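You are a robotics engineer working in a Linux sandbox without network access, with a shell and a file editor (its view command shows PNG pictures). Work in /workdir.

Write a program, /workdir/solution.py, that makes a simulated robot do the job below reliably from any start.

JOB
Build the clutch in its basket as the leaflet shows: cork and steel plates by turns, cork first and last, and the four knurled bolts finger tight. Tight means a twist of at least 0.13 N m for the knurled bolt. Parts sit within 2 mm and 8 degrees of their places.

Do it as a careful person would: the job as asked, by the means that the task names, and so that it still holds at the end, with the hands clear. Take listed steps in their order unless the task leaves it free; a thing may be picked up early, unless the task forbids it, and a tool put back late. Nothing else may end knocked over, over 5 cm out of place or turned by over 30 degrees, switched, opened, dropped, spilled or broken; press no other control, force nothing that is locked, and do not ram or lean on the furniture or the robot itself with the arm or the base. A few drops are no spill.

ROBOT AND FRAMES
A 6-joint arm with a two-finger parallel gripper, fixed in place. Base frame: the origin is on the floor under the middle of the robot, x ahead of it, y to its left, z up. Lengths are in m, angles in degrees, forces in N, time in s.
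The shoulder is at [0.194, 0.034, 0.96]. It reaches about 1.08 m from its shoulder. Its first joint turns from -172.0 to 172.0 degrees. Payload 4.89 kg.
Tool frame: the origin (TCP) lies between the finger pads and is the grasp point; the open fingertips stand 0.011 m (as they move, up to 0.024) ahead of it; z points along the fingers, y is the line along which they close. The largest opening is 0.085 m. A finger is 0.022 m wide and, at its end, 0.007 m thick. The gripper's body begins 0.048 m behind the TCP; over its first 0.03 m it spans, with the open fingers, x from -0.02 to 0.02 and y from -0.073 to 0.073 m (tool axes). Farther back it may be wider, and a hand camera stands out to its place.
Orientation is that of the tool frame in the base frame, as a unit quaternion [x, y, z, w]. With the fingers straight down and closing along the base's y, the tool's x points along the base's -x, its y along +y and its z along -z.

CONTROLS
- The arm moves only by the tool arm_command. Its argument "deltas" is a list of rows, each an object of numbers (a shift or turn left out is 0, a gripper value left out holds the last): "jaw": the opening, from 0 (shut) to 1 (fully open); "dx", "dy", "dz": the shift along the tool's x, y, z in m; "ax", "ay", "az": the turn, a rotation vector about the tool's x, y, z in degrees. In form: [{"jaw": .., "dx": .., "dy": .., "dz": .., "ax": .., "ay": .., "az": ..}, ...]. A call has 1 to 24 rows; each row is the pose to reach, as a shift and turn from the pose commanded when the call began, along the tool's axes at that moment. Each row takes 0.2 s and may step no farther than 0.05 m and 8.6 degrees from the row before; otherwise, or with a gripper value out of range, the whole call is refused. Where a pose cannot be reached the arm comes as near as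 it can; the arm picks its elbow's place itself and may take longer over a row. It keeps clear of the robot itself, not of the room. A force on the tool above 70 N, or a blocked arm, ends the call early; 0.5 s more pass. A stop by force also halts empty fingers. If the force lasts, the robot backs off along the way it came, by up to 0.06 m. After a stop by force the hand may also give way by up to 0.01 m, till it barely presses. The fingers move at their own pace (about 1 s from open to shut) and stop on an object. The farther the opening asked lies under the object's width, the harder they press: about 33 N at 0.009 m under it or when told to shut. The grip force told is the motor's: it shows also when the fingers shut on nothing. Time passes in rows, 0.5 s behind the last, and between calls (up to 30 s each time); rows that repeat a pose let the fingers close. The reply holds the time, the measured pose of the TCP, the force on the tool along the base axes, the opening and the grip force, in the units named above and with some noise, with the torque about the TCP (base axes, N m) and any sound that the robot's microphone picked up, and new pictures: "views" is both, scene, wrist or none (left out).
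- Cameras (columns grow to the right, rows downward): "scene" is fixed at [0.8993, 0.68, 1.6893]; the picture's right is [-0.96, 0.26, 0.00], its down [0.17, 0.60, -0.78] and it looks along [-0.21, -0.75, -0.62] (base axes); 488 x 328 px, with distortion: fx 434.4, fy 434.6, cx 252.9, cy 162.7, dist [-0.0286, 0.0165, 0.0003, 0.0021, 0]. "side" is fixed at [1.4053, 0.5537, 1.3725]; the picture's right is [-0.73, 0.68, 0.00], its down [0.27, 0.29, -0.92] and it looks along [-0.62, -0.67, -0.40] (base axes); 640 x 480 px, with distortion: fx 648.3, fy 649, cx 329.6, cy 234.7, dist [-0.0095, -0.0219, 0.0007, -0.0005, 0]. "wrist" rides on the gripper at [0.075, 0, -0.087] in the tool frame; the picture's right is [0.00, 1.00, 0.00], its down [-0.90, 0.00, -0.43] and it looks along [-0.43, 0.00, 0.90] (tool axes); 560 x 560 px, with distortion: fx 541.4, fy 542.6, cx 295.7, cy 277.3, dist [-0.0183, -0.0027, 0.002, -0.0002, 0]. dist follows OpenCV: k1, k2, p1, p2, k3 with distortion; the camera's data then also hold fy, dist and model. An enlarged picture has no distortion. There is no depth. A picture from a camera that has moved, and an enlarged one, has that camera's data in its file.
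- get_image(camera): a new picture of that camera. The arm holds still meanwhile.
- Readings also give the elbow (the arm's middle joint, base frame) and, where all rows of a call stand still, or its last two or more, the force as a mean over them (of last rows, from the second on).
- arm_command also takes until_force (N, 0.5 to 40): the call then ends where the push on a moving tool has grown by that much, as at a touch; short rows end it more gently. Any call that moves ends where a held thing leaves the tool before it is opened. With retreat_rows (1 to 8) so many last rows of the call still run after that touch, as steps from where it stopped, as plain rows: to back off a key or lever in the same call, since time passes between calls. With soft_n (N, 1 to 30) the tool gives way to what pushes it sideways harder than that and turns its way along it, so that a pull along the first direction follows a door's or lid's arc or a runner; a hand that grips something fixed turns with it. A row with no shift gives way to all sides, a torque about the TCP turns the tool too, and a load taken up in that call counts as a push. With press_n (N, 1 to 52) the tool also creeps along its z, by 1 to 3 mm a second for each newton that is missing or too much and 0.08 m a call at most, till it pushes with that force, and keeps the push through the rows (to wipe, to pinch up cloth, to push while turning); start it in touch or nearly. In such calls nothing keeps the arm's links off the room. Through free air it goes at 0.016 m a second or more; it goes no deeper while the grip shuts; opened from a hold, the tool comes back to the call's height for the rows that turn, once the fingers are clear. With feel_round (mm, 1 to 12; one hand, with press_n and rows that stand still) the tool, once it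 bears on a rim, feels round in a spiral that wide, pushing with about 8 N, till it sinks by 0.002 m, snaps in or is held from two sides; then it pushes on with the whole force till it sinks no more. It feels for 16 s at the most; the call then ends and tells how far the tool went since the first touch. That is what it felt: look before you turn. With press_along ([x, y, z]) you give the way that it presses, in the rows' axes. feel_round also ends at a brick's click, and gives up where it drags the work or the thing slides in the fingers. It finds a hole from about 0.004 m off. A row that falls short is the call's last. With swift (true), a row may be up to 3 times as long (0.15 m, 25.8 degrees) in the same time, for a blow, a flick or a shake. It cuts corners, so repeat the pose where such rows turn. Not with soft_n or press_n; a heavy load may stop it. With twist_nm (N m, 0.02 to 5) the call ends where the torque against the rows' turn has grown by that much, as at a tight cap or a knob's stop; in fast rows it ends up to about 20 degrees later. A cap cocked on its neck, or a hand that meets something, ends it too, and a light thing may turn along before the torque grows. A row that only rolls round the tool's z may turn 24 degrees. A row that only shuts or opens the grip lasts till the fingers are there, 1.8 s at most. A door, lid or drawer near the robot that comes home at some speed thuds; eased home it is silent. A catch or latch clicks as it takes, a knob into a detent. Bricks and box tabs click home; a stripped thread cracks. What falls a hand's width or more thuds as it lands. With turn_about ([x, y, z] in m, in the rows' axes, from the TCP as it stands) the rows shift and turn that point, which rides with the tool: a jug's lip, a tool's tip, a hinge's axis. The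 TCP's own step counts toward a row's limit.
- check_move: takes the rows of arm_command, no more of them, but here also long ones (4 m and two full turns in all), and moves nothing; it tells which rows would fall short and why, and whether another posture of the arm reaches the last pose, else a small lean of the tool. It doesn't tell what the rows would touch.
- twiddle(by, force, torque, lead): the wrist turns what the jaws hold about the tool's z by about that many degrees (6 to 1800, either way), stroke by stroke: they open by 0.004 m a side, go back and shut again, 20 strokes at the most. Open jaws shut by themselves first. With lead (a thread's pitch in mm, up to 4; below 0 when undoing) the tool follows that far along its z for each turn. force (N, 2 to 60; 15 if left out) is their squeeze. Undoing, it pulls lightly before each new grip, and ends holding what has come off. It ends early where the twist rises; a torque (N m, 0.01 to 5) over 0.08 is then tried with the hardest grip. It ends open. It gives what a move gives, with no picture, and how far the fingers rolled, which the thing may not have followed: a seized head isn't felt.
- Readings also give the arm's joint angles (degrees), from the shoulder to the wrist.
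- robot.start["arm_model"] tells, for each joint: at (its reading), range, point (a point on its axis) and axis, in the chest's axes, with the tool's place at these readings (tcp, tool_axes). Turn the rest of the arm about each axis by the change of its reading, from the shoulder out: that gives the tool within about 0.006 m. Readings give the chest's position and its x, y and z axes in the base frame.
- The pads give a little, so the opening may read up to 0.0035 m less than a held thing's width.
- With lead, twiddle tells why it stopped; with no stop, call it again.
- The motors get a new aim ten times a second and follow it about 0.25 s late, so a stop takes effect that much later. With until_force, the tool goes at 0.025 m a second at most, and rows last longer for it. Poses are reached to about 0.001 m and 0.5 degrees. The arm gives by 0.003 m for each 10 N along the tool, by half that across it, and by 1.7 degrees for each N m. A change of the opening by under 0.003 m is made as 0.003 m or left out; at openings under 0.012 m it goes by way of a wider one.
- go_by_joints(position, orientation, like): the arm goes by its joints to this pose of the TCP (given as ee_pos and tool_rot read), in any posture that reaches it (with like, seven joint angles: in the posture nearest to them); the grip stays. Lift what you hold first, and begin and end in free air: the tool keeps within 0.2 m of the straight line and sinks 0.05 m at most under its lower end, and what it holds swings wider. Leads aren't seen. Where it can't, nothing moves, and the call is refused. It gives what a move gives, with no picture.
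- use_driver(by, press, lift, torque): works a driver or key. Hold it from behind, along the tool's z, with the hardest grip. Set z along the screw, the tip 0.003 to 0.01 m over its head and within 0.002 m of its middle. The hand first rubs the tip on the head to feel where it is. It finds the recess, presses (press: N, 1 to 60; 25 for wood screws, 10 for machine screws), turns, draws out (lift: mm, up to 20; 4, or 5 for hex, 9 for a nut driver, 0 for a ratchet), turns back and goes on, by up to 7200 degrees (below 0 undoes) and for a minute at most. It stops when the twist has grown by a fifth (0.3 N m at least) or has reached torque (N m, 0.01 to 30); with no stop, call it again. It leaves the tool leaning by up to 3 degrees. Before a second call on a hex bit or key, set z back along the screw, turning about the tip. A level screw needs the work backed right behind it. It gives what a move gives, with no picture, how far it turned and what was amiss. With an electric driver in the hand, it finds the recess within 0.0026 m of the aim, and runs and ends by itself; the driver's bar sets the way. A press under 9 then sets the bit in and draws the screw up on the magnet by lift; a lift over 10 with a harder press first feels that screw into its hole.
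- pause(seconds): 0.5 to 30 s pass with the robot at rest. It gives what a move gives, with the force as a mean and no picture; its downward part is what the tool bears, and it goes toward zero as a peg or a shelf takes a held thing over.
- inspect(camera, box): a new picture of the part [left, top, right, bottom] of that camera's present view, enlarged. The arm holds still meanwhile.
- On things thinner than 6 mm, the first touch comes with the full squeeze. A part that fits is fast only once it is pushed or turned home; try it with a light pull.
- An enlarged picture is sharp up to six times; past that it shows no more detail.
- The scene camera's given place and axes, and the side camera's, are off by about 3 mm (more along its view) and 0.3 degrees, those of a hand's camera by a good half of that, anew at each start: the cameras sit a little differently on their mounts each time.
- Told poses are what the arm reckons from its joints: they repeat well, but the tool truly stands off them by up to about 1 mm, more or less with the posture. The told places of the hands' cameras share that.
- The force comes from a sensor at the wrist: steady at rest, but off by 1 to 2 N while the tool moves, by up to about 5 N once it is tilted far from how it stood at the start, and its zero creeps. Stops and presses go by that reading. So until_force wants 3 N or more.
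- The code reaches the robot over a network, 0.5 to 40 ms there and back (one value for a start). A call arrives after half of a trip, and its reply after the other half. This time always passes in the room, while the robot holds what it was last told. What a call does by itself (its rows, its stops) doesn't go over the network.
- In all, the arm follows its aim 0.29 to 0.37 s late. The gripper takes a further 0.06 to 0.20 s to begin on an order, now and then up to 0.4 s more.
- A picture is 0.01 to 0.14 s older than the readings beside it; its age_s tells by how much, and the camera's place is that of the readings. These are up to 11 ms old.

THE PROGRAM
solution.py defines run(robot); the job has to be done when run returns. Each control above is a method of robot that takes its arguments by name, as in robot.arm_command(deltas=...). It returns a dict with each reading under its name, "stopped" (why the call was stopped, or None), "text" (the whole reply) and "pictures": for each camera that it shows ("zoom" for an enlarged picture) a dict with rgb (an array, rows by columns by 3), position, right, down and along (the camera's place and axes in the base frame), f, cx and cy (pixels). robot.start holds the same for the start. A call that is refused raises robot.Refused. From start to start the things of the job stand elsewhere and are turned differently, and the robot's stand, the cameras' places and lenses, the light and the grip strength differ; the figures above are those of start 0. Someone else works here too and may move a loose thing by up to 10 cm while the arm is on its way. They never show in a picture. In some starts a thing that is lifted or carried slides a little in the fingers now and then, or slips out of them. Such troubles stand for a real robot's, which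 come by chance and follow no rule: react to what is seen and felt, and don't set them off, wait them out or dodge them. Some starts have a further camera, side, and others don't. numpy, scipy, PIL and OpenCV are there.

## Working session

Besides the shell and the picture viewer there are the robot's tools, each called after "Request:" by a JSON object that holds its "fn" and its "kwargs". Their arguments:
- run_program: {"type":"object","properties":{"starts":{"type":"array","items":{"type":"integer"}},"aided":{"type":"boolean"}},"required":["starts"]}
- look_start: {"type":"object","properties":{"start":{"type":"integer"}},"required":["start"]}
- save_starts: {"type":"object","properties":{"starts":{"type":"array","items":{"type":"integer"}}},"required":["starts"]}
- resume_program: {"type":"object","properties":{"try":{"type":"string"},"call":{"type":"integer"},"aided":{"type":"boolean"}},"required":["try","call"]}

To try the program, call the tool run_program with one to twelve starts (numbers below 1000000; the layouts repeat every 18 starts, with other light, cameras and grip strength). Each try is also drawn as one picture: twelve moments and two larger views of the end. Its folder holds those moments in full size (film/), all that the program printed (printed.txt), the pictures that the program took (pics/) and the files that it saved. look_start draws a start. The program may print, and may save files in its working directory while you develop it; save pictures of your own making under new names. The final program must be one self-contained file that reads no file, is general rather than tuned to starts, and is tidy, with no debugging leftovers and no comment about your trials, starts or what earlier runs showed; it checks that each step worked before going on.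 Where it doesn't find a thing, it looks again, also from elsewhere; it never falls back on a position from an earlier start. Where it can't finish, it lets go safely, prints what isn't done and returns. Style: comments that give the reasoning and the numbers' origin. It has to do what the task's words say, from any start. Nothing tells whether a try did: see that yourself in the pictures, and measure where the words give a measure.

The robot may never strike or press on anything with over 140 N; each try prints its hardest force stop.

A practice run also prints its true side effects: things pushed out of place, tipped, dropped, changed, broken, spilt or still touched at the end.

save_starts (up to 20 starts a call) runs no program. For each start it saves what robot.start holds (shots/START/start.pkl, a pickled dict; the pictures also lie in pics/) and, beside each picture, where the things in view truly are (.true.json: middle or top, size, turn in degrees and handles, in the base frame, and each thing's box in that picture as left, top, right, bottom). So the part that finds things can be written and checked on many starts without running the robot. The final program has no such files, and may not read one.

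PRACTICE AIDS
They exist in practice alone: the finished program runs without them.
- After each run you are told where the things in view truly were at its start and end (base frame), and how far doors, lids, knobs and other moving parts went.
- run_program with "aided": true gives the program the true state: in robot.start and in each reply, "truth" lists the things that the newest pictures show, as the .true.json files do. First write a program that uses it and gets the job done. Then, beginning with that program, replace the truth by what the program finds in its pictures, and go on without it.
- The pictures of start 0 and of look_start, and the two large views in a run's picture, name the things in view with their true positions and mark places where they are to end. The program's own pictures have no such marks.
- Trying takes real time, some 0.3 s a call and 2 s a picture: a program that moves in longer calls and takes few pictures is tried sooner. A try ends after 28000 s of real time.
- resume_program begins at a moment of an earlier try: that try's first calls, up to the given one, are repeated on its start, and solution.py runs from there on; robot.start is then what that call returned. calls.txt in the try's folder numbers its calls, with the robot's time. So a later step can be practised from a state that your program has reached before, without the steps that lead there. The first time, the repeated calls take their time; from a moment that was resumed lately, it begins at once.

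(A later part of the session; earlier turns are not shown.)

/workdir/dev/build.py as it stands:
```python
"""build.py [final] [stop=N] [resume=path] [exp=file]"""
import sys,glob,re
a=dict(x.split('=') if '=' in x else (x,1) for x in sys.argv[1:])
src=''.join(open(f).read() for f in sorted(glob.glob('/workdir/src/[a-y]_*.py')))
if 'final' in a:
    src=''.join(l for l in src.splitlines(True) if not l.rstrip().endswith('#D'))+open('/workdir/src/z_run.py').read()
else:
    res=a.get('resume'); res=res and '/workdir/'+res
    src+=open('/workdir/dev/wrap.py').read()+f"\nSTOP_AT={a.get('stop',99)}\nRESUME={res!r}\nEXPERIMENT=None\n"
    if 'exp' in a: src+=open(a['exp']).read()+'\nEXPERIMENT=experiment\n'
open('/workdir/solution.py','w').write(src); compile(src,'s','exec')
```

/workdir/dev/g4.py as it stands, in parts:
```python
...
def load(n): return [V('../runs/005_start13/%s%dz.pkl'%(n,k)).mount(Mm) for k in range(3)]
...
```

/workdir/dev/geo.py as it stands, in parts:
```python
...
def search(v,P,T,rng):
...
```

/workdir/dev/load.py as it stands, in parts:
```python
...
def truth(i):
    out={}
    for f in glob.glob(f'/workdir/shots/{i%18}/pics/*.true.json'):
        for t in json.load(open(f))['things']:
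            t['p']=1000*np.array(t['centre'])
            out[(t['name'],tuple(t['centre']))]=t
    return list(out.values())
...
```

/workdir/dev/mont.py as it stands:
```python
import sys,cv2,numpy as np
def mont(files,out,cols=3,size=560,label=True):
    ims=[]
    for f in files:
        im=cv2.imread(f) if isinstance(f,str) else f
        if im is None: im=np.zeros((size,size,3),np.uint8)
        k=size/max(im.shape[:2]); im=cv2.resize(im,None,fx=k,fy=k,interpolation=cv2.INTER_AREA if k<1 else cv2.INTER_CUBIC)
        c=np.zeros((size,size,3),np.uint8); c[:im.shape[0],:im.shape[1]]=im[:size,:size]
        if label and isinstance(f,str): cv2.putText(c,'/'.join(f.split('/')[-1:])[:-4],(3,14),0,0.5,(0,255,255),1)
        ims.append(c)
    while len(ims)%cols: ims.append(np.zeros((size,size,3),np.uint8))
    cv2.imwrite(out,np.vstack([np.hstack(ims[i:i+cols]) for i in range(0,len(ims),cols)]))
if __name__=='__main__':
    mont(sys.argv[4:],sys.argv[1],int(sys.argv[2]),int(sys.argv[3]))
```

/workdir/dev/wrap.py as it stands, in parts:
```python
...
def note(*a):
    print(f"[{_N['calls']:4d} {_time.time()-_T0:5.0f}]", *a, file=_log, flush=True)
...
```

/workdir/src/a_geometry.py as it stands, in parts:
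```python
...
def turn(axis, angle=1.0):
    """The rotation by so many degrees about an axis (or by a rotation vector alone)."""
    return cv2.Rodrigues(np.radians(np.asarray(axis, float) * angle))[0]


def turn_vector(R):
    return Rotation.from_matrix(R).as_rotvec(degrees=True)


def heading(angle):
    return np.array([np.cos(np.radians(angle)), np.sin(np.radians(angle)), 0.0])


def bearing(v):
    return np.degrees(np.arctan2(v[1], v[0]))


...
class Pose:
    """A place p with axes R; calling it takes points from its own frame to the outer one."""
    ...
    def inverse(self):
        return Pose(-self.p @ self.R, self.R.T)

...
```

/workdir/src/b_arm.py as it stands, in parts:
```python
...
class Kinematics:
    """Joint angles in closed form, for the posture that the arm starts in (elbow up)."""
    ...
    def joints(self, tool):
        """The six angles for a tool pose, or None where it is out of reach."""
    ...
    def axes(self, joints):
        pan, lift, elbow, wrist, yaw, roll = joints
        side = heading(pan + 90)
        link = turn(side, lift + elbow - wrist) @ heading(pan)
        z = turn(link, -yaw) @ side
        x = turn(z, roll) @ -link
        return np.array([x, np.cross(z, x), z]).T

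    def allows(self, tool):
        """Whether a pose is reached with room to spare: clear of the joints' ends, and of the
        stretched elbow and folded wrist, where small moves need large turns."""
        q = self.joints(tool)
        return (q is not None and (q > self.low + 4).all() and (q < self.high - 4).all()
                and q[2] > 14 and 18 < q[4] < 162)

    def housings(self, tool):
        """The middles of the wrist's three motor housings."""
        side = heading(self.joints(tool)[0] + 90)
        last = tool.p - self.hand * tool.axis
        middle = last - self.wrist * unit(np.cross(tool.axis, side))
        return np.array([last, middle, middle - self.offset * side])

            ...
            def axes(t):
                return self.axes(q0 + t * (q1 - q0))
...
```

```bash
cd /workdir && cat src/d_bench.py && cat dev/show.py dev/load.py dev/t_v.py dev/x_kin.py dev/t_find.py
```

```text
# --------------------------------------------------------------------------------------------
# Finding the things on the bench
# --------------------------------------------------------------------------------------------

LARGE = (PRESSURE_PLATE, HUB, CORK, STEEL, WASHER)  # what may lie on top comes first
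SMALL = (SPRING, BOLT, BUTTON)
LIKELY = 0.3  # right poses have a likeness of 0.45 to 0.95, empty places of under 0.2


def tilts(*angles, step):
    """Turns that lay the upright axis over by these angles, toward all sides."""
    return [turn(heading(a), angle) for angle in angles
            for a in np.linspace(0, 360, max(1, round(360 * np.sin(np.radians(angle)) / step)), False)]


def lattice(level, step, heights=(0,)):
    across = np.arange(-level, level + step / 2, step)
    return np.array(list(itertools.product(across, across, heights)), float)


def likeness(views, shape, pose, others):
    """How well a pose explains the pictures, from 0 to 1: by edges, less where the colour is
    wrong. Half a part in its own colour is enough, as bright metal mirrors what is round it."""
    colour = colour_share(views, shape, pose, others)
    return support(views, shape, pose, others) * min(1, 0.2 + 1.6 * colour)


def resting(shape, R, point):
    """The pose, so turned, whose middle is over a point and whose lowest part is level with it."""
    points = (shape.skin - shape.middle) @ R.T
    return Pose(point - R @ shape.middle - Z * points[:, 2].min(), R)


def levelled(shape, pose):
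    """A part that shows within a few degrees of upright (or upside down) stands on a level
    face; that tells more than the pictures do about a small one."""
    up = Z * np.sign(pose.axis[2])
    if angle_between(pose.axis, up) > (5 if shape.radius < 20 else 0):
        return pose
    return pose.turned(swing(pose.axis, up), pose(shape.middle))


def identify(views, shape, spot, others):
    """How a part lies that shows over a spot of the bench's top: its pose and likeness."""
    def best(poses):
        # Nothing lies under the bench's top.
        scores = [likeness(views, shape, pose, others)
                  * (1 if pose(shape.skin)[:, 2].min() > spot[2] - 3 else 0.5) for pose in poses]
        return poses[np.argmax(scores)], max(scores)

    def settled(pose):
        pose = refine(views, shape, pose, (4, 5, 6, 0.1), others, (4, 2.6))
        if shape.period:
            turned = [pose @ upright(0 * Z, a) for a in np.arange(0, shape.period, 3)]
            pose, = best_guesses(views, shape, turned, lattice(1, 1), 1.0, others, 1)
        return refine(views, shape, pose, (3, 4, 4, 4), others, (2, 1.2, 0.7))

    if shape in SMALL:
        lying = tilts(0, 22, 48, 70, 90, step=21) + ([] if shape is SPRING else tilts(112, 180, step=30))
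        guesses = best_guesses(views, shape, [resting(shape, R, spot) for R in lying],
                               lattice(7.5, 1.5, range(0, 23, 2)), 0.9, others, 6)
        return best([refine(views, shape, pose, (3, 3, 12, 12), others, (2, 1.2, 0.7)) for pose in guesses])
    poses = []
    for lying in (tilts(0, step=1), tilts(8, 17, step=8)):
        guesses = [resting(shape, R, spot + Z * lift) for R in lying for lift in (0, BOARD_TOP, RAIL_TOP)]
        guesses = best_guesses(views, shape, guesses, lattice(10, 2, (0, 3)), 1.6, others, len(poses) + 1)
        poses += [settled(pose) for pose in guesses]
        pose, like = best(poses)
        if like > 0.55:
            break
    return pose, like


# How a part shows from above: its colours, the heights at which it may show, the ring that it
# fills and the ring that it leaves free.
MARKS = {PRESSURE_PLATE: ([BRASS, YELLOW], (6, 20), (0, 50), (56, 62)),
         HUB: ([GREY, DARK], (6,), (0, 50), (56, 62)),
         CORK: ([BROWN], (6, 20), (43, 52), (30, 38)),
         STEEL: ([GREY, DARK], (6, 20), (43, 51), (28, 35)),
         WASHER: ([BRASS, YELLOW], (6, 20), (11, 17), (20, 24)),
         SPRING: ([YELLOW], (12, 20), (0, 8), (18, 23)),
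         BOLT: ([BLACK, DARK], (12, 20, 32), (0, 8), (20, 25)),
         BUTTON: ([GREY], (12, 20, 32), (0, 6), (16, 21))}


class Plan:
    """A piece of the bench from above, put together from the labels of several pictures.
    Rows run along the x axis of `frame`, whose origin is the piece's middle."""
    CELL = 2.0

    def __init__(self, views, frame, depth, width):
        self.views, self.frame = views, frame
        self.size = np.int32([depth / self.CELL, width / self.CELL])
        self.labels = [view.labels.copy() for view in views]

    def place(self, cell, height=0.0):
        return self.frame([*self.CELL * (cell - self.size / 2), height])

    def cells(self, points):
        return np.int32(np.rint(self.frame.local(points)[:, :2] / self.CELL + self.size / 2))

    def hide(self, thing, margin=1.0):
        for view, labels in zip(self.views, self.labels):
            labels[view.silhouette(thing, margin)] = UNSEEN

    def keep_to(self, outline):
        """Paints over all that lies beyond an outline: the floor is as grey as steel."""
        for view, labels in zip(self.views, self.labels):
            u, v = np.meshgrid(*map(np.arange, labels.shape[::-1]))
            cells = self.cells(view.on_plane(np.dstack([u, v]), self.frame.p[2]).reshape(-1, 3))
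            inside = outline[tuple(np.clip(cells, 0, self.size - 1).T)]
            labels[inside.reshape(labels.shape) == 0] = GREEN

    def share(self, colours, height):
        """Per cell, the share of the pictures that show one of the colours at that height."""
        hits = seen = np.zeros(self.size, np.uint8)
        table = np.uint8(np.isin(np.arange(256), colours))
        for view, labels in zip(self.views, self.labels):
            origin, row, column = (view.camera.local(self.place(np.array(cell), height))
                                   for cell in ((0, 0), (1, 0), (0, 1)))
            warped = cv2.warpPerspective(
                labels, view.matrix @ np.array([column - origin, row - origin, origin]).T,
                self.size[::-1], flags=cv2.INTER_NEAREST | cv2.WARP_INVERSE_MAP)
            hits, seen = hits + cv2.LUT(warped, table), seen + (warped != UNSEEN)
        return np.float32(hits) / np.maximum(seen, 1)

    def ring(self, share, inner, outer):
        """The mean of a map over a ring round each cell."""
        n = int(outer / self.CELL) + 1
        radius = self.CELL * np.hypot(*np.mgrid[-n:n + 1, -n:n + 1])
        kernel = np.float32((radius >= inner) & (radius <= outer))
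        return cv2.filter2D(share, -1, kernel / kernel.sum(), borderType=cv2.BORDER_CONSTANT)

    def spots(self, shape):
        """The spots of the bench's top over which the shape's mark shows, the clearest first."""
        colours, heights, filled, free = MARKS[shape]
        shares = [self.share(colours, height) for height in heights]
        score = np.max([self.ring(s, *filled) - 0.7 * self.ring(s, *free) for s in shares], 0)
        while score.max() > 0.22:
            cell = np.array(np.unravel_index(score.argmax(), score.shape))
            yield self.place(cell), score.max()
            cv2.circle(score, cell[::-1], int(max(filled[1], 18) / self.CELL), 0, -1)

    def views_of(self, point, radius, count=3):
        """The pictures that show most of what is round a point, the nearest first."""
        round_it = point + [r * heading(a) for r in (radius, radius / 2) for a in range(0, 360, 30)]

        def shown(view):
            pixels = view.project(round_it)
            u, v = np.int32(pixels[view.frames(pixels)]).T
            return (view.labels[v, u] != UNSEEN).sum() / len(round_it)
        views = sorted(self.views, key=lambda v: np.linalg.norm(v.camera.p - point) / 3000 - shown(v))
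        return views[:1] + [view for view in views[1:count] if shown(view) > 0.3]


def bench_top(plan, base):
    """The cells that belong to the bench (all that its green encloses) and can be reached."""
    parts, _ = ndimage.label(cv2.blur(plan.share([GREEN], 0), (7, 7)) > 0.9)
    green = np.argwhere(parts == np.bincount(parts.ravel(), minlength=2)[1:].argmax() + 1)
    top, reached = np.zeros((2, *plan.size), np.uint8)
    cv2.fillConvexPoly(top, cv2.convexHull(np.int32(green[:, ::-1])), 1)
    cv2.circle(reached, plan.cells(base[None])[0, ::-1], int(REACH / plan.CELL), 1, -1)
    return top * reached


def find_leaflet(plan):
    """The leaflet's stand, as a list of one or none: paper that hides more of the bench than
    any part does, and whose straight edge toward the robot is its foot."""
    patch = cv2.blur(plan.share([GREY, DARK, RED, BLACK, BRASS, BROWN, MIXED], 0), (5, 5)) > 0.7
    parts, _ = ndimage.label(cv2.morphologyEx(np.uint8(patch), cv2.MORPH_OPEN, np.ones((9, 9))))
    large = plan.CELL ** 2 * np.bincount(parts.ravel()) > 1.5 * np.pi * HUB.radius ** 2
    points = plan.CELL * (np.argwhere(large[parts] & (parts > 0)) - plan.size / 2)
    if not len(points):
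        return []

    def front(yaw):
        ahead = points @ heading(yaw)[:2]
        return points[ahead > np.percentile(ahead, 99.8) - 6]
    yaw = max(np.arange(-50, 50, 0.5), key=lambda a: len(front(a)))
    ahead, along = (front(yaw) @ turn(Z, yaw)[:2, :2]).T
    foot = upright(0 * Z, yaw) @ Pose([ahead.max() + 3, (along.min() + along.max()) / 2, 0])
    return [Thing(LEAFLET, plan.frame @ foot)]


def find_boards(plan, others):
    """The wooden boards: of each size the rectangle that holds most wood, with green round it."""
    wood, green = (cv2.resize(plan.share([colour], BOARD_TOP), None, fx=0.5, fy=0.5,
                              interpolation=cv2.INTER_AREA) for colour in (WOOD, GREEN))
    cell, boards, yaws = 2 * plan.CELL, [], np.arange(0, 180, 4)
    for shapes, count in (([RACK], 2), ([PEG_BOARD, BOLT_BOARD, WASHER_BOARD], 3)):
        n = int(shapes[0].radius / cell) + 5
        cells = cell * np.dstack([*np.mgrid[-n:n + 1, -n:n + 1], np.zeros((2 * n + 1,) * 2)])
        scores = []
        for yaw in yaws:
            beyond = (abs(cells @ turn(Z, yaw)) - shapes[0].skin.max(0))[..., :2].max(2)
            inside, rim = (np.float32(m / m.sum()) for m in (beyond < 0, (beyond > 0) & (beyond < 9)))
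            scores.append(cv2.filter2D(wood - 2 * green, -1, inside) + cv2.filter2D(green - wood, -1, rim) / 2)
        scores = np.array(scores)
        for _ in range(count):
            if scores.max() < 0.4:
                break
            yaw, *at = np.unravel_index(scores.argmax(), scores.shape)
            pose = upright(plan.place(2 * np.array(at) + 0.5), plan.frame.yaw + yaws[yaw])
            views, fits = plan.views_of(pose.p, shapes[0].radius, 4), []
            for shape in shapes:
                guesses = [pose @ upright(0 * Z, half + a) for half in range(0, shape.period, 180) for a in (-2, 0, 2)]
                guess, = best_guesses(views, shape, guesses, lattice(20, 2), 2, others, 1)
                fits.append(Thing(shape, refine(views, shape, guess, (4, 0.1, 0.01, 2), others, (2.4, 1.5))))
            boards.append(max(fits, key=lambda t: support(views, t.shape, t.pose, others)))
            taken = cv2.convexHull(plan.cells(boards[-1].skin)[:, ::-1] // 2)
            taken = cv2.dilate(cv2.fillConvexPoly(np.zeros(wood.shape, np.uint8), taken, 1), np.ones((3, 3))) > 0
            wood[taken] = scores[:, taken] = 0
    return boards


def find_parts(plan, shape, count, others):
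    """Up to so many parts of a shape, the surest first. They are hidden in the plan, so that
    their colours don't mislead the search for the next shape."""
    found = []
    for spot, mark in itertools.islice(plan.spots(shape), count + (5 if shape in SMALL else 2)):
        if sum(t.sure > 1.3 for t in found) == count:
            break
        pose, like = identify(plan.views_of(spot, shape.radius + 8), shape, spot, others)
        thing = Thing(shape, pose, mark + like)
        note("  ", shape.name, spot.round(), round(mark, 2), thing.centre.round(), round(like, 2))  #D
        if (like > LIKELY or mark > 0.9) and all(np.linalg.norm(thing.centre - t.centre) > 10 for t in found):
            found.append(thing)
    found = sorted(found, key=lambda thing: -thing.sure)[:count]
    for thing in found:
        plan.hide(thing)
    return found


def find_things(views, basket, base, known, wanted):
    """Surveys the bench: gives its furniture (leaflet and boards) and the loose parts."""
    plan = Plan(views, basket @ Pose(-70 * X), 760, 1560)
    plan.keep_to(bench_top(plan, base))
    for thing in known:
        plan.hide(thing)
    furniture = find_leaflet(plan)
    for thing in furniture:
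        plan.hide(thing, 6)
    furniture += find_boards(plan, known)
    loose = []
    for shape in LARGE + SMALL:
        if wanted[shape]:
            loose += find_parts(plan, shape, wanted[shape], known + loose)
    return furniture, loose


def basket_in(view, guess, base):
    """Looks for the basket's red, square base plate near a guess. Gives the middle of the red,
    and the basket's pose (x toward the robot) or None."""
    red = cv2.morphologyEx(np.uint8(view.labels == RED), cv2.MORPH_OPEN, np.ones((3, 3)))
    points = view.on_plane(np.argwhere(red)[:, ::-1], guess[2])
    points = points[np.linalg.norm(points - guess, axis=1) < 170]
    if len(points) < 100:
        return guess, None
    middle, sides, yaw = cv2.minAreaRect(np.float32(points[:, :2]))
    middle, eye = np.append(middle, guess[2]), view.camera.p
    # Its apparent size tells how far below the camera it really is.
    pose = upright(eye + (middle - eye) * BASE_SIDE / max(sides) - 7 * Z,
                   yaw + 90 * round(wrap(bearing(base - middle) - yaw) / 90))
    pose = refine([view], BASKET, pose, (5, 15, 0.1, 3), reaches=(5, 3, 2, 1.2))
    return middle, pose if support([view], BASKET, pose, within=1) > LIKELY else None
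"""show.py run k1 k2 ... : overlays of kept views -> pics/m1.png"""
exec(open('/workdir/dev/load.py').read())
note=lambda *a:0
class _U(pickle.Unpickler):
    def persistent_load(self,p): return globals()[p[1]] if p[0]=='S' else None
def kept(f):
    d=_U(open(f,'rb')).load(); vs=[]
    for e in d['views']:
        t=e['told']; v=View(dict(rgb=cv2.imdecode(e['jpg'],1),f=e['f'],cx=e['c'][0],cy=e['c'][1],position=t.p/1000,right=t.R[:,0],down=t.R[:,1],along=t.R[:,2]),t.inverse()@e['camera'],e['opening'],e['cast']); vs.append(v)
    return vs,d['things']
def kfile(run,k): return glob.glob(f'/workdir/runs/{run}*/k{int(k):03d}_*.pkl')[0]
if __name__=='__main__':
    run=sys.argv[1]; ims=[]; args=[a for a in sys.argv[2:] if a[0]!='-']
    for k in args:
        f=kfile(run,k); vs,ts=kept(f)
        for v in vs:
            im=overlay(v,[] if '-n' in sys.argv else [(t.shape,t.pose,[o for o in ts if o is not t]) for t in ts],k=520/v.rgb.shape[0])
            cv2.putText(im,f.split('/')[-1][:-4],(5,20),0,.6,(255,255,255),2); ims.append(im)
    c=3 if len(ims)!=4 else 2
    while len(ims)%c: ims.append(0*ims[0])
    cv2.imwrite('/workdir/pics/m1.png',np.vstack([np.hstack(ims[i:i+c]) for i in range(0,len(ims),c)]))
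import sys,pickle,glob,numpy as np,cv2
sys.path.insert(0,'/workdir/dev')
from mont import mont
src=''.join(open(f).read() for f in sorted(glob.glob('/workdir/src/[a-y]_*.py')))
exec(compile(src,'src','exec'),globals())
def undump(d,mount=Pose()):
    v=View(dict(rgb=d['rgb'],f=d['f'],cx=d['c'][0],cy=d['c'][1],position=d['p']/1000,right=d['R'][:,0],down=d['R'][:,1],along=d['R'][:,2]),mount,d['opening'])
    return v
def bgr(v): return np.clip(v.rgb if hasattr(v,'rgb') else v,0,255).astype(np.uint8)[...,::-1].copy()
import json
def truth(i):
    out={}
    for f in glob.glob(f'/workdir/shots/{i%18}/pics/*.true.json'):
        for t in json.load(open(f))['things']:
            t['p']=1000*np.array(t['centre'])
            out[(t['name'],tuple(t['centre']))]=t
    return list(out.values())
def survey(i):
    f=sorted(glob.glob(f'/workdir/runs/01[012]_start{i}/survey.pkl'))[-1]
    d=pickle.load(open(f,'rb')); m=Pose(*d['mount'])
    return dict(first=undump(d['first'],m),cal=[undump(v,m) for v in d['cal']],survey=[undump(v,m) for v in d['survey']],basket=Pose(*d['basket']),mount=m)
def overlay(view,items,k=2,colour=(255,0,255),creases=True):
    im=cv2.resize(bgr(view),None,fx=k,fy=k,interpolation=cv2.INTER_CUBIC)
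    for it in items:
        e,_=visible_edges(view,it[0],it[1],it[2] if len(it)>2 else (),creases)
        if len(e):
            for p in view.project(it[1](e[:,0])):
                cv2.circle(im,tuple(int(round(c*16)) for c in (p+0.5)*k-0.5),16,colour,-1,cv2.LINE_AA,4)
    return im
M13=Pose([-1.12,0.44,-1.53],turn([-0.15,0.11,0.14]))
def close13(name):
    out=[]
    for f in sorted(glob.glob(f'/workdir/runs/005_start13/{name}[012]z.pkl')):
        p=pickle.load(open(f,'rb'))['pic']; out.append(View(p,M13,85.0))
    return out
__name__='x'
exec(open('/workdir/dev/show.py').read())
def crop(v,p,r=20,size=390):
    c=v.project(p); h=r*v.scale(p); k=size/(2*h)
    M=np.array([[k,0,size/2-k*c[0]],[0,k,size/2-k*c[1]]]); return cv2.warpAffine(bgr(v),M,(size,size),flags=cv2.INTER_CUBIC),M
def crops(items,r=20,cols=4,draw=True,size=390,out='m1'):
    ims=[]
    for v,t,*o in items:
        im,M=crop(v,t.centre,r,size)
        if draw:
            e,_=visible_edges(v,t.shape,t.pose,o[0] if o else ())
            for p in v.project(t.pose(e[:,0]))@M[:,:2].T+M[:,2] if len(e) else []: cv2.circle(im,tuple(int(round(c*16)) for c in p),16,(255,0,255),-1,cv2.LINE_AA,4)
        ims.append(im)
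    while len(ims)%cols: ims.append(0*ims[0])
    cv2.imwrite(f'/workdir/pics/{out}.png',np.vstack([np.hstack(ims[i:i+cols]) for i in range(0,len(ims),cols)]))
def experiment(job):
    import re
    arm=job.arm; k=arm.kinematics
    def fk(q):
        pan,lift,el,wr,yaw,roll=q; out,side=heading(pan),heading(pan+90); s,c=lambda a:np.sin(np.radians(a)),lambda a:np.cos(np.radians(a))
        link=turn(side,lift+el-wr)@out; R=k.axes(q)
        return Pose(k.base+k.upper_arm*(s(lift)*out+c(lift)*Z)+k.forearm*(s(lift+el)*out+c(lift+el)*Z)+k.offset*side+k.wrist*link+k.hand*R[:,2],R)
    q0=k.joints(arm.aim)
    def check(qs):
        rows=[]
        for q in qs:
            st=arm.aim.inverse()@fk(np.array(q,float)); rows.append(dict(zip(("dx","dy","dz","ax","ay","az"),map(float,[*st.p/1000,*turn_vector(st.R)]))))
        try: return job.robot.check_move(deltas=rows)['text']
        except Exception as e: return str(e)
    for lift,el,wr,yaw in ((25,110,135,90),(25,110,135,60),(25,110,135,120),(25,110,170,90),(25,110,100,90),(0,140,140,90),(0,110,110,90),(50,70,120,90),(70,30,100,90),(-10,150,140,90),(10,130,140,90)):
        for ps in (np.arange(-82,-166,-4),np.arange(-60,150,10)):
            base=np.array([ps[0],lift,el,wr,yaw,140+ps[0]+79])
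            qs=[q0+(base-q0)*t for t in (.33,.67)]+[[p,lift,el,wr,yaw,min(170,140+p+79)] for p in ps]
            t=check(qs)
            m=re.search(r'row (\d+)',t); q=qs[int(m.group(1))-1] if m else None
            note((lift,el,wr,yaw),None if q is None else (np.round(q),fk(q).p.round(),k.housings(fk(q)).round().tolist()),re.sub(r'.*?\(row \d+: ','',t)[:70])
exec(open('/workdir/dev/load.py').read())
import time
note=print if '-v' in sys.argv else lambda *a:0
NAMES={'thrust washer':WASHER,'clutch hub':HUB,'pressure plate':PRESSURE_PLATE,'cork plate':CORK,'steel plate':STEEL,'thrust button':BUTTON,'clutch spring':SPRING,'knurled bolt':BOLT}
wanted={WASHER:1,HUB:1,PRESSURE_PLATE:1,CORK:4,STEEL:3,BUTTON:1,SPRING:4,BOLT:4}
def recal(i):
    import os
    d=survey(i); f=f'/tmp/cal{i}.pkl'
    if not os.path.exists(f):
        b,m=calibrate(d['cal'],d['basket']); b2,m2=b,m
        for v in d['cal']: v.camera=v.told
        b,m=calibrate(d['cal'],b); pickle.dump((b.p,b.R,m.p,m.R),open(f,'wb'))
    bp,bR,mp,mR=pickle.load(open(f,'rb')); d['basket']=Pose(bp,bR); d['mount']=Pose(mp,mR)
    cast=np.median([v.own_cast() for v in d['survey']],0)
    for v in d['cal']+d['survey']+[d['first']]: v.camera=v.told@d['mount']; v.cast=cast
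    return d
def draw(d,things,k=1.2):
    b=d['basket']; xs=np.arange(-330,260,1/k); ys=np.arange(-650,650,1/k)
    P=b(np.stack([*np.meshgrid(xs,ys,indexing='ij'),np.full((len(xs),len(ys)),12)],-1))
    out=np.zeros(P.shape,np.float32); best=np.full(P.shape[:2],1e9)
    for v in d['survey']+[d['first']]:
        px=v.project(P); ok=v.frames(px)&(sample(v.labels,px)>0)
        c=np.where(ok,np.linalg.norm(P-v.camera.p,axis=2),2e9); m=c<best
        out[m]=sample(v.rgb,px)[m]; best[m]=c[m]
    im=bgr(out)
    for t in things:
        for p in b.local(t.pose(t.shape.edges[(t.shape.edges[:,2]*t.shape.edges[:,3]).sum(1)<.5,0])): cv2.circle(im,(int((p[1]+650)*k),int((p[0]+330)*k)),0,(255,0,255) if t.shape in wanted else (255,0,0),-1)
    return im
if __name__=='__main__':
  ims=[]
  for i in [int(a) for a in sys.argv[1:] if a[0]!='-']:
    d=recal(i); t0=time.time(); b=d['basket']
    fur,loose=find_things(d['survey']+[d['first']],b,np.array([60.,0,0]),[Thing(BASKET,b)],wanted)
    s=''
    for t in truth(i):
        sh=NAMES[t['name']]; c=[x for x in loose if x.shape is sh]
        if not c: s+=f' MISSING {sh.name};'; continue
        x=min(c,key=lambda x:np.linalg.norm(x.centre-t['p'])); e=np.linalg.norm(x.centre-t['p']); tl=angle_between(x.pose.axis,Z)
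        if sh in SMALL: e=level_distance(x.centre,t['p'])/2; tl=t['tilt']
        else: e/=2; tl=t['tilt']+(tl-t['tilt'])/2.5
        if e>3 or abs(tl-t['tilt'])>4: s+=f" {sh.name} {(x.centre-t['p']).round(1)} tilt {tl:.0f}/{t['tilt']};"
    print(i,'%.1fs'%(time.time()-t0),len(fur),[sum(x.shape is sh for x in loose) for sh in wanted],s,[round(float(x.sure),2) for x in loose if x.shape in SMALL],flush=True)
    if '-p' in sys.argv: ims.append(draw(d,fur+loose))
  if ims: cv2.imwrite('pics/m1.png',np.vstack(ims))
```

```bash
cd /workdir && ls runs runs/016_start13 | head -80; tail -30 runs/016_start13/log.txt; ls shots 2>/dev/null
```

```text
runs:
002_start13
003_start13
004_start13
005_start13
006_start13
007_start13
008_start13
009_start13
010_start0
010_start1
010_start2
010_start3
010_start4
010_start5
011_start10
011_start11
011_start12
011_start13
011_start14
011_start15
011_start16
011_start5
011_start6
011_start7
011_start8
011_start9
012_start11
012_start17
012_start6
012_start7
013_start13
014_start13
015_start13
016_start13
017_start13
018_start13
019_start13
020_start13

runs/016_start13:
calls.txt
cp0351.pkl
cp0374.pkl
cp0397.pkl
film
film.png
k074_study.pkl
k075_hover.pkl
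k076_aim.pkl
k077_aim.pkl
k078_confirm.pkl
k079_study.pkl
k080_hover.pkl
k081_aim.pkl
k082_aim.pkl
k083_confirm.pkl
log.txt
pics
printed.txt
solution.py
[ 378   892]   study spring 0.55 [697.8 -28.4 747.4] [-0.  -0.3  0.4] tilt 91.9
[ 378   892]    grasp cost 51.6 of 2140
[ 380   899]   hover 0.77 [ 1.1  -0.26  0.04] lean 38 spread 4.5
[ 383   906]   gripped 16.0 of 16.1 short 0.0 [-0.3, -1.7, 2.9]
[ 387   924]   load 0.69 moved [ 0.07 -0.01  0.04] [ 0. -0.  0.]
[ 387   924]   aim [-0.35  0.29 37.42] [ 0.  -0.1  0.2]
[ 389   927]   load 0.66 moved [ 0.04 -0.    0.02] [0. 0. 0.]
[ 389   927]   aim [-0.36  0.17 28.04] [ 0.  -0.1  0.2]
[ 391   938]   end 3.0 short 0.0 False [-0.8, -2.2, 3.0]
[ 397   951]   confirm 0.81 [-0.34  0.4   0.1 ] [0.4 0.5 0. ]
[ 397   951] == step 15 bolt k83 clock 593
[ 400   957] Traceback (most recent call last):
  File "solution.py", line 1700, in run
    try: (EXPERIMENT or Job.run)(job)
         ~~~~~~~~~~~~~~~~~~~~~~~^^^^^
  File "solution.py", line 1658, in run
    self.do(self.steps[0])
    ~~~~~~~^^^^^^^^^^^^^^^
  File "solution.py", line 1644, in do
    self.study(part)
    ~~~~~~~~~~^^^^^^
  File "solution.py", line 1455, in study
    views = self.close_views(part.centre, radius)
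  File "solution.py", line 1446, in close_views
    self.go(tool, OPEN)
    ~~~~~~~^^^^^^^^^^^^
  File "solution.py", line 1371, in go
    raise Mishap(f"a move ended early ({arm.reply['stopped']})")
<run_path>.Mishap: a move ended early (None)

0
1
10
11
12
13
14
15
16
17
2
3
4
5
6
7
8
9
```

```bash
cd /workdir && cat > /tmp/pans.py <<'EOF'
exec(open('/workdir/dev/load.py').read())
for i in range(18):
    st=pickle.load(open(f'/workdir/shots/{i}/start.pkl','rb')); k=Kinematics(st)
    s=[]
    for t in truth(i):
        w=t['p']-k.base; r=np.hypot(*w[:2]); pan=bearing(w)-np.degrees(np.arcsin(k.offset/r))
        s.append((round(pan),round(r),t['name'][:7]))
    s.sort()
    print(i,k.base.round(),round(st['joint angles'][0]),s[:2],s[-1],max(x[1] for x in s),min(x[1] for x in s))
EOF
python3 /tmp/pans.py; tail -25 runs/020_start13/log.txt | cut -c1-250
```

```text
0 [ 60.  -0. 960.] -76 [(-94, 814, 'knurled'), (-83, 695, 'steel p')] (-14, 761, 'clutch ') 959 585
1 [ 60.  -0. 960.] -55 [(-97, 765, 'knurled'), (-89, 738, 'steel p')] (-21, 808, 'clutch ') 992 594
2 [ 60.  -0. 960.] -36 [(-102, 686, 'knurled'), (-91, 705, 'steel p')] (-22, 754, 'clutch ') 934 519
3 [ 60.  -0. 960.] -49 [(-95, 751, 'knurled'), (-82, 673, 'steel p')] (-13, 880, 'clutch ') 934 564
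4 [ 60.   0. 960.] -9 [(-19, 677, 'knurled'), (-10, 632, 'steel p')] (72, 605, 'clutch ') 842 421
5 [ 60.  -0. 960.] -19 [(-100, 668, 'knurled'), (-89, 607, 'steel p')] (-22, 540, 'clutch ') 884 456
6 [ 60.  -0. 960.] -55 [(-99, 650, 'knurled'), (-89, 676, 'steel p')] (-13, 682, 'clutch ') 885 539
7 [ 60.   0. 960.] -40 [(-102, 656, 'knurled'), (-90, 594, 'steel p')] (-7, 672, 'clutch ') 845 482
8 [ 60.  -0. 960.] -72 [(-99, 685, 'knurled'), (-90, 579, 'steel p')] (-6, 687, 'clutch ') 871 452
9 [ 60.  -0. 960.] -97 [(-95, 583, 'knurled'), (-81, 557, 'steel p')] (-3, 879, 'clutch ') 879 501
10 [ 60.   0. 960.] -41 [(-90, 645, 'knurled'), (-83, 695, 'steel p')] (-11, 757, 'clutch ') 985 591
11 [ 60.  -0. 960.] -81 [(-101, 656, 'knurled'), (-91, 578, 'steel p')] (-11, 690, 'clutch ') 856 461
12 [ 60.   0. 960.] -92 [(-96, 810, 'knurled'), (-85, 709, 'steel p')] (-22, 938, 'clutch ') 964 541
13 [ 60.   0. 960.] -42 [(-105, 723, 'knurled'), (-97, 565, 'steel p')] (-9, 585, 'clutch ') 729 421
14 [ 60.   0. 960.] -25 [(-110, 617, 'knurled'), (-93, 518, 'steel p')] (-8, 745, 'clutch ') 886 425
15 [ 60.   0. 960.] -110 [(-107, 733, 'knurled'), (-95, 662, 'steel p')] (-21, 758, 'clutch ') 879 510
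16 [ 60.   0. 960.] -78 [(-98, 723, 'knurled'), (-87, 697, 'steel p')] (-15, 795, 'clutch ') 885 608
17 [ 60.   0. 960.] -18 [(-94, 616, 'knurled'), (-81, 531, 'steel p')] (-5, 706, 'clutch ') 989 466
[ 398     1] (25, 110, 135, 90) (array([-110,   25,  110,  135,   90,  109]), array([  -5., -569.,  826.]), [[-5.0, -569.0, 1068.0], [30.0, -475.0, 1068.0], [-96.0, -429.0, 1068.0]]) the arm would meet the robot's body; short by 0.01 m and 0.0 degree
[ 399     1] (25, 110, 135, 90) (array([130,  25, 110, 135,  90, 170]), array([-401.,  340.,  826.]), [[-401.0, 340.0, 1068.0], [-336.0, 264.0, 1068.0], [-234.0, 350.0, 1068.0]]) the arm would meet the robot's body; short by 0.047 m and 5.0 degrees;
[ 400     2] (25, 110, 135, 60) (array([-110,   25,  110,  135,   60,  109]), array([ 109., -610.,  858.]), [[-5.0, -569.0, 1068.0], [30.0, -475.0, 1068.0], [-96.0, -429.0, 1068.0]]) the arm would meet the robot's body; short by 0.011 m and 1.0 degre
[ 401     3] (25, 110, 135, 60) (array([130,  25, 110, 135,  60, 170]), array([-493.,  263.,  858.]), [[-401.0, 340.0, 1068.0], [-336.0, 264.0, 1068.0], [-234.0, 350.0, 1068.0]]) joint 6 at its end (1 is at the shoulder); short by 0.106 m and 346.0 
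[ 402     4] (25, 110, 135, 120) (array([-110,   25,  110,  135,  120,  109]), array([-118., -528.,  858.]), [[-5.0, -569.0, 1068.0], [30.0, -475.0, 1068.0], [-96.0, -429.0, 1068.0]]) the arm would meet the robot's body; short by 0.01 m and 1.0 degre
[ 403     4] (25, 110, 135, 120) (array([130,  25, 110, 135, 120, 170]), array([-308.,  418.,  858.]), [[-401.0, 340.0, 1068.0], [-336.0, 264.0, 1068.0], [-234.0, 350.0, 1068.0]]) the arm would meet the robot's body; short by 0.047 m and 5.0 degrees;
[ 404     5] (25, 110, 170, 90) (array([-110,   25,  110,  170,   90,  109]), array([ -46., -683.,  927.]), [[2.0, -552.0, 1125.0], [30.0, -475.0, 1068.0], [-96.0, -429.0, 1068.0]]) the arm would meet the robot's body; short by 0.012 m and 1.0 degree
[ 405     5] (25, 110, 170, 90) (array([130,  25, 110, 170,  90, 170]), array([-478.,  433.,  927.]), [[-389.0, 327.0, 1125.0], [-336.0, 264.0, 1068.0], [-234.0, 350.0, 1068.0]]) the arm would meet the robot's body; short by 0.056 m and 4.0 degrees;
[ 406     6] (25, 110, 100, 90) (array([-110,   25,  110,  100,   90,  109]), array([  49., -422.,  812.]), [[2.0, -552.0, 1011.0], [30.0, -475.0, 1068.0], [-96.0, -429.0, 1068.0]]) the arm would meet the robot's body; short by 0.007 m and 1.0 degree
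[ 407     7] (25, 110, 100, 90) (array([130,  25, 110, 100,  90, 170]), array([-300.,  220.,  812.]), [[-389.0, 327.0, 1011.0], [-336.0, 264.0, 1068.0], [-234.0, 350.0, 1068.0]]) the arm would meet the robot's body; short by 0.035 m and 5.0 degrees;
[ 408     7] (0, 140, 140, 90) (array([-110,    0,  140,  140,   90,  109]), array([  65., -377.,  843.]), [[65.0, -377.0, 1085.0], [100.0, -283.0, 1085.0], [-26.0, -237.0, 1085.0]]) the arm would meet the robot's body; short by 0.027 m and 0.0 degre
[ 409     8] (0, 140, 140, 90) (array([120,   0, 140, 140,  90, 170]), array([-232.,  238.,  843.]), [[-232.0, 238.0, 1085.0], [-182.0, 151.0, 1085.0], [-66.0, 218.0, 1085.0]]) the arm would meet the robot's body; short by 0.04 m and 6.0 degrees; 
[ 410     8] (0, 110, 110, 90) (array([-118,    0,  110,  110,   90,  101]), array([ -42., -476., 1009.]), [[-42.0, -476.0, 1251.0], [5.0, -388.0, 1251.0], [-113.0, -325.0, 1251.0]]) the arm would meet the robot's body; short by 0.028 m and 0.0 degre
[ 411     9] (0, 110, 110, 90) (array([120,   0, 110, 110,  90, 170]), array([-290.,  339., 1009.]), [[-290.0, 339.0, 1251.0], [-240.0, 252.0, 1251.0], [-124.0, 319.0, 1251.0]]) the arm would meet the robot's body; short by 0.052 m and 6.0 degrees;
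[ 412     9] (50, 70, 120, 90) (array([-134,   50,   70,  120,   90,   85]), array([-375., -643.,  795.]), [[-375.0, -643.0, 1037.0], [-306.0, -571.0, 1037.0], [-402.0, -478.0, 1037.0]]) the arm would meet the robot's body; short by 0.036 m and 0.0 d
[ 413     9] (50, 70, 120, 90) (array([130,  50,  70, 120,  90, 170]), array([-535.,  500.,  795.]), [[-535.0, 500.0, 1037.0], [-470.0, 423.0, 1037.0], [-368.0, 509.0, 1037.0]]) the arm would meet the robot's body; short by 0.083 m and 7.0 degrees;
[ 414    10] (70, 30, 100, 90) (array([-154,   70,   30,  100,   90,   65]), array([-677., -509.,  795.]), [[-677.0, -509.0, 1037.0], [-587.0, -465.0, 1037.0], [-646.0, -344.0, 1037.0]]) the arm would meet the robot's body; short by 0.064 m and 0.0 d
[ 415    10] (70, 30, 100, 90) (array([130,  70,  30, 100,  90, 170]), array([-612.,  592.,  795.]), [[-612.0, 592.0, 1037.0], [-548.0, 515.0, 1037.0], [-445.0, 602.0, 1037.0]]) the arm would meet the robot's body; short by 0.11 m and 7.0 degrees; 
[ 416    11] (-10, 150, 140, 90) (array([-114,  -10,  150,  140,   90,  105]), array([  69., -309.,  836.]), [[69.0, -309.0, 1078.0], [110.0, -217.0, 1078.0], [-13.0, -163.0, 1078.0]]) the arm would meet the robot's body; short by 0.02 m and 0.0 degr
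[ 417    11] (-10, 150, 140, 90) (array([ 90, -10, 150, 140,  90, 170]), array([-74., 278., 836.]), [[-74.0, 278.0, 1078.0], [-74.0, 178.0, 1078.0], [60.0, 178.0, 1078.0]]) the arm would meet the robot's body; short by 0.013 m and 3.0 degrees;
[ 418    12] (10, 130, 140, 90) (array([-118,   10,  130,  140,   90,  101]), array([ -22., -439.,  836.]), [[-22.0, -439.0, 1078.0], [25.0, -351.0, 1078.0], [-93.0, -288.0, 1078.0]]) the arm would meet the robot's body; short by 0.027 m and 0.0 degr
[ 419    12] (10, 130, 140, 90) (array([130,  10, 130, 140,  90, 170]), array([-317.,  240.,  836.]), [[-317.0, 240.0, 1078.0], [-252.0, 163.0, 1078.0], [-150.0, 250.0, 1078.0]]) the arm would meet the robot's body; short by 0.045 m and 6.0 degrees;
```

```bash
cd /workdir && cat > dev/x_kin.py <<'EOF'
def experiment(job):
    import re
    arm=job.arm; k=arm.kinematics
    def fk(q):
        pan,lift,el,wr,yaw,roll=q; out,side=heading(pan),heading(pan+90); s,c=lambda a:np.sin(np.radians(a)),lambda a:np.cos(np.radians(a))
        link=turn(side,lift+el-wr)@out; R=k.axes(q)
        return Pose(k.base+k.upper_arm*(s(lift)*out+c(lift)*Z)+k.forearm*(s(lift+el)*out+c(lift+el)*Z)+k.offset*side+k.wrist*link+k.hand*R[:,2],R)
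    q0=k.joints(arm.aim); note(q0)
    def check(qs):
        rows=[]
        for q in qs:
            st=arm.aim.inverse()@fk(np.array(q,float)); rows.append(dict(zip(("dx","dy","dz","ax","ay","az"),map(float,[*st.p/1000,*turn_vector(st.R)]))))
        try: return job.robot.check_move(deltas=rows)
        except Exception as e: return dict(text=str(e))
    out=[]
    for lift in (-20,-10,0,10,15,20,25,30,35,40,45,50,60):
      s=''
      for tot in (105,120,135,145):
        el=tot-lift
        if el>152: continue
        ps=np.arange(-98,-140,-2.)
        base=np.array([ps[0],lift,el,tot,90,q0[5]+(ps[0]-q0[0])*0.5])
        qs=[q0+(base-q0)*t for t in (.33,.67)]+[[p,lift,el,tot,90,base[5]+p-ps[0]] for p in ps]
        r=check(qs); t=r['text']
        m=re.search(r'row (\d+)',t); q=qs[int(m.group(1))-1] if m else None
        s+=f" tot{tot}: {None if q is None else round(q[0])} {'body' in t}"
        out.append((lift,el,None if q is None else q[0]))
      note(lift,s)
    note(list(r.keys()), r['text'][:400])
EOF
python3 dev/build.py exp=dev/x_kin.py
```

```text
(no output)
```

Request:
{"fn": "run_program", "kwargs": {"starts": [14]}}

```text
start 14: the program ran to its end; ended at 1 s after 49 calls; force stops 0; side effects: none; picture: runs/021_start14/film.png
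truly, at the start (base frame, m): thrust washer middle [0.62, -0.461, 0.759], turned -124.0 degrees; clutch hub middle [0.381, -0.279, 0.764], turned -53.0 degrees; pressure plate middle [0.271, -0.559, 0.764], turned 91.0 degrees; cork plate middle [0.624, -0.101, 0.759], turned -135.0 degrees; steel plate middle [0.29, -0.421, 0.759], turned -145.0 degrees; cork plate middle [0.518, -0.207, 0.759], turned -135.0 degrees; steel plate middle [0.167, -0.507, 0.759], turned -145.0 degrees; cork plate middle [0.726, -0.203, 0.759], turned -135.0 degrees; steel plate middle [0.373, -0.538, 0.759], turned -145.0 degrees; cork plate middle [0.62, -0.309, 0.759], turned -135.0 degrees; thrust button middle [0.561, -0.524, 0.758], turned 116.0 degrees; clutch spring middle [0.879, -0.164, 0.752], turned -175.0 degrees; clutch spring middle [0.562, -0.032, 0.752], turned 66.0 degrees; clutch spring middle [0.901, -0.278, 0.752], turned 67.0 degrees; clutch spring middle [0.804, 0.035, 0.752], turned -144.0 degrees; knurled bolt middle [-0.025, -0.611, 0.749], turned 164.0 degrees
truly, at the end (base frame, m): thrust washer middle [0.62, -0.461, 0.759], turned -124.0 degrees; clutch hub middle [0.381, -0.279, 0.764], turned -53.0 degrees; pressure plate middle [0.271, -0.559, 0.764], turned 91.0 degrees; cork plate middle [0.624, -0.101, 0.759], turned -135.0 degrees; steel plate middle [0.29, -0.421, 0.759], turned -145.0 degrees; cork plate middle [0.518, -0.207, 0.759], turned -135.0 degrees; steel plate middle [0.167, -0.507, 0.759], turned -145.0 degrees; cork plate middle [0.726, -0.203, 0.759], turned -135.0 degrees; steel plate middle [0.373, -0.538, 0.759], turned -145.0 degrees; cork plate middle [0.62, -0.309, 0.759], turned -135.0 degrees; thrust button middle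 [0.561, -0.524, 0.758], turned 116.0 degrees; clutch spring middle [0.879, -0.164, 0.752], turned -175.0 degrees; clutch spring middle [0.562, -0.032, 0.752], turned 66.0 degrees; clutch spring middle [0.901, -0.278, 0.752], turned 67.0 degrees; clutch spring middle [0.804, 0.035, 0.752], turned -144.0 degrees; knurled bolt middle [-0.025, -0.611, 0.749], turned 164.0 degrees
steps left 19 clock 0.0
```

```bash
cd /workdir && cat runs/021_start14/log.txt | cut -c1-500
```

```text
[   0     0] [-25.02104947  11.06212035  90.79786253 101.85998289  90.         -25.02104947]
[   2     1] -20  tot105: -108 True tot120: -110 True
[   5     2] -10  tot105: -110 True tot120: -108 True tot135: -110 True
[   9     3] 0  tot105: -116 True tot120: -116 True tot135: -108 True tot145: -108 True
[  13     5] 10  tot105: -116 True tot120: -116 True tot135: -116 True tot145: -112 True
[  17     6] 15  tot105: -112 True tot120: -112 True tot135: -114 True tot145: -116 True
[  21     8] 20  tot105: -110 True tot120: -110 True tot135: -110 True tot145: -110 True
[  25    10] 25  tot105: -112 True tot120: -112 True tot135: -110 True tot145: -110 True
[  29    12] 30  tot105: -112 True tot120: -112 True tot135: -112 True tot145: -112 True
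[  33    13] 35  tot105: -114 True tot120: -114 True tot135: -114 True tot145: -114 True
[  37    15] 40  tot105: -116 True tot120: -118 True tot135: -118 True tot145: -118 True
[  41    16] 45  tot105: -122 True tot120: -122 True tot135: -122 True tot145: -124 True
[  45    17] 50  tot105: -130 True tot120: -132 True tot135: None False tot145: None False
[  49    17] 60  tot105: None False tot120: None False tot135: None False tot145: None False
[  49    17] ['stopped', 'text', 'every row is in reach', 'pictures'] every row is in reach
```

```bash
cd /workdir && python3 - <<'EOF'
p='src/b_arm.py'; s=open(p).read()
old=s[s.index('    def allows(self, tool):'):s.index('    def housings')]
new='''    def allows(self, tool):
        """Whether a pose is reached with room to spare: clear of the joints' ends, and of the
        stretched elbow and folded wrist, where small moves need large turns. The robot's mast
        ends the first joint's swing; those angles are check_move's, less 2 degrees."""
        q = self.joints(tool)
        return (q is not None and (q > self.low + 4).all() and (q < self.high - 4).all()
                and q[2] > 14 and 18 < q[4] < 162
                and np.interp(q[1], (20, 40, 50), (-105, -112, -125)) < q[0] < np.interp(q[1], (-10, 0), (80, 110)))

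'''
s=s.replace(old,new); open(p,'w').write(s)
EOF
python3 dev/build.py stop=16 resume=runs/016_start13/cp0397.pkl
```

```text
(no output)
```

Request:
{"fn": "resume_program", "kwargs": {"try": "016_start13", "call": 397}}

```text
start 13: the program ran to its end; ended at 626 s after 22 calls; force stops 0; side effects: none; picture: runs/022_start13/film.png
truly, at the start (base frame, m): thrust washer middle [0.659, -0.415, 0.759], turned -130.0 degrees; clutch hub middle [0.363, -0.348, 0.764], turned 75.0 degrees; pressure plate middle [0.297, -0.682, 0.759], turned -49.0 degrees; cork plate middle [0.589, -0.136, 0.759], turned -135.0 degrees; steel plate middle [0.232, -0.454, 0.759], turned -134.0 degrees; cork plate middle [0.483, -0.242, 0.759], turned -135.0 degrees; steel plate middle [0.128, -0.561, 0.759], turned -134.0 degrees; cork plate middle [0.691, -0.238, 0.759], turned -135.0 degrees; steel plate middle [0.336, -0.554, 0.759], turned -134.0 degrees; cork plate middle [0.585, -0.344, 0.759], turned -135.0 degrees; thrust button middle [0.343, -0.562, 0.758], turned 63.0 degrees; clutch spring middle [0.45, -0.158, 0.752], turned -178.0 degrees; clutch spring middle [0.736, -0.066, 0.76], turned -150.0 degrees; clutch spring middle [0.643, 0.045, 0.752], turned -41.0 degrees; clutch spring middle [0.698, -0.028, 0.748], turned 34.0 degrees; knurled bolt middle [0.008, -0.721, 0.749], turned -7.0 degrees
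truly, at the end (base frame, m): clutch hub middle [0.456, -0.456, 0.8], turned 45.0 degrees; pressure plate middle [0.456, -0.456, 0.806], turned -45.0 degrees; cork plate middle [0.456, -0.456, 0.796], turned -135.0 degrees; cork plate middle [0.456, -0.455, 0.786], turned -135.0 degrees; steel plate middle [0.456, -0.456, 0.789], turned -44.0 degrees; cork plate middle [0.456, -0.456, 0.781], turned -135.0 degrees; cork plate middle [0.456, -0.455, 0.791], turned -135.0 degrees; thrust button middle [0.456, -0.456, 0.813], turned 63.0 degrees; clutch spring middle [0.43, -0.456, 0.814], turned 152.0 degrees; clutch spring middle [0.482, -0.456, 0.814], turned 166.0 degrees; clutch spring middle [0.456, -0.482, 0.814], turned -98.0 degrees; clutch spring middle [0.456, -0.43, 0.814], turned 149.0 degrees; knurled bolt middle [0.008, -0.721, 0.749], turned -7.0 degrees; knurled bolt middle [0.047, -0.652, 0.765], turned -136.0 degrees; knurled bolt middle [0.43, -0.456, 0.829], turned -105.0 degrees; knurled bolt middle [0.124, -0.841, 0.749], turned -49.0 degrees
^^^
  File "solution.py", line 1633, in confirm
    raise Mishap(f"the {shape.name} isn't in its seat")
<run_path>.Mishap: the bolt isn't in its seat

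steps left 4 clock 626.4
```

```bash
cd /workdir && cat runs/022_start13/log.txt | cut -c1-200; ls runs/022_start13; python3 dev/show.py 022 84 85 87 88
```

```text
[ 397     0] == step 15 bolt k83 clock 593
[ 401     7]   study bolt 0.86 [  82.7 -687.3  763.9] [ 0.3 -0.1 -0.6] tilt 2.8
[ 401     7]   study bolt 0.83 [  48.1 -651.3  764.3] [ 0.5  0.4 -1.5] tilt 2.2
[ 401     9]    grasp cost 4.3 of 4680
[ 403    12]   hover 0.72 [ 0.13  0.11 -0.  ] lean 0 spread 4.5
[ 406    18]   gripped 17.9 of 18.0 short 0.0 [-0.8, -0.6, 1.6]
[ 409    26]   load 0.59 moved [0.03 0.01 0.03] [-0. -0.  0.]
[ 409    26]   aim [-0.23  0.16 32.86] [-0.1 -0.  -0. ]
[ 411    28]   load 0.58 moved [0.03 0.02 0.03] [-0. -0.  0.]
[ 411    28]   aim [-0.26 -0.1  25.43] [-0.1  0.   0.2]
[ 413    45]   end -2.0 short 10.21 True [-1.3, -1.3, 0.6]
[ 419    54]   confirm 0.73 [0.09 0.04 7.34] [ 0.2 -0.1 -0. ]
[ 419    54] Traceback (most recent call last):
  File "solution.py", line 1703, in run
    try: (EXPERIMENT or Job.run)(job)
         ~~~~~~~~~~~~~~~~~~~~~~~^^^^^
  File "solution.py", line 1661, in run
    self.do(self.steps[0])
    ~~~~~~~^^^^^^^^^^^^^^^
  File "solution.py", line 1653, in do
    self.confirm(step)
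    ~~~~~~~~~~~~^^^^^^
  File "solution.py", line 1633, in confirm
    raise Mishap(f"the {shape.name} isn't in its seat")
<run_path>.Mishap: the bolt isn't in its seat

calls.txt
cp0397.pkl
film
film.png
k084_study.pkl
k085_hover.pkl
k086_aim.pkl
k087_aim.pkl
k088_confirm.pkl
log.txt
pics
printed.txt
solution.py
```

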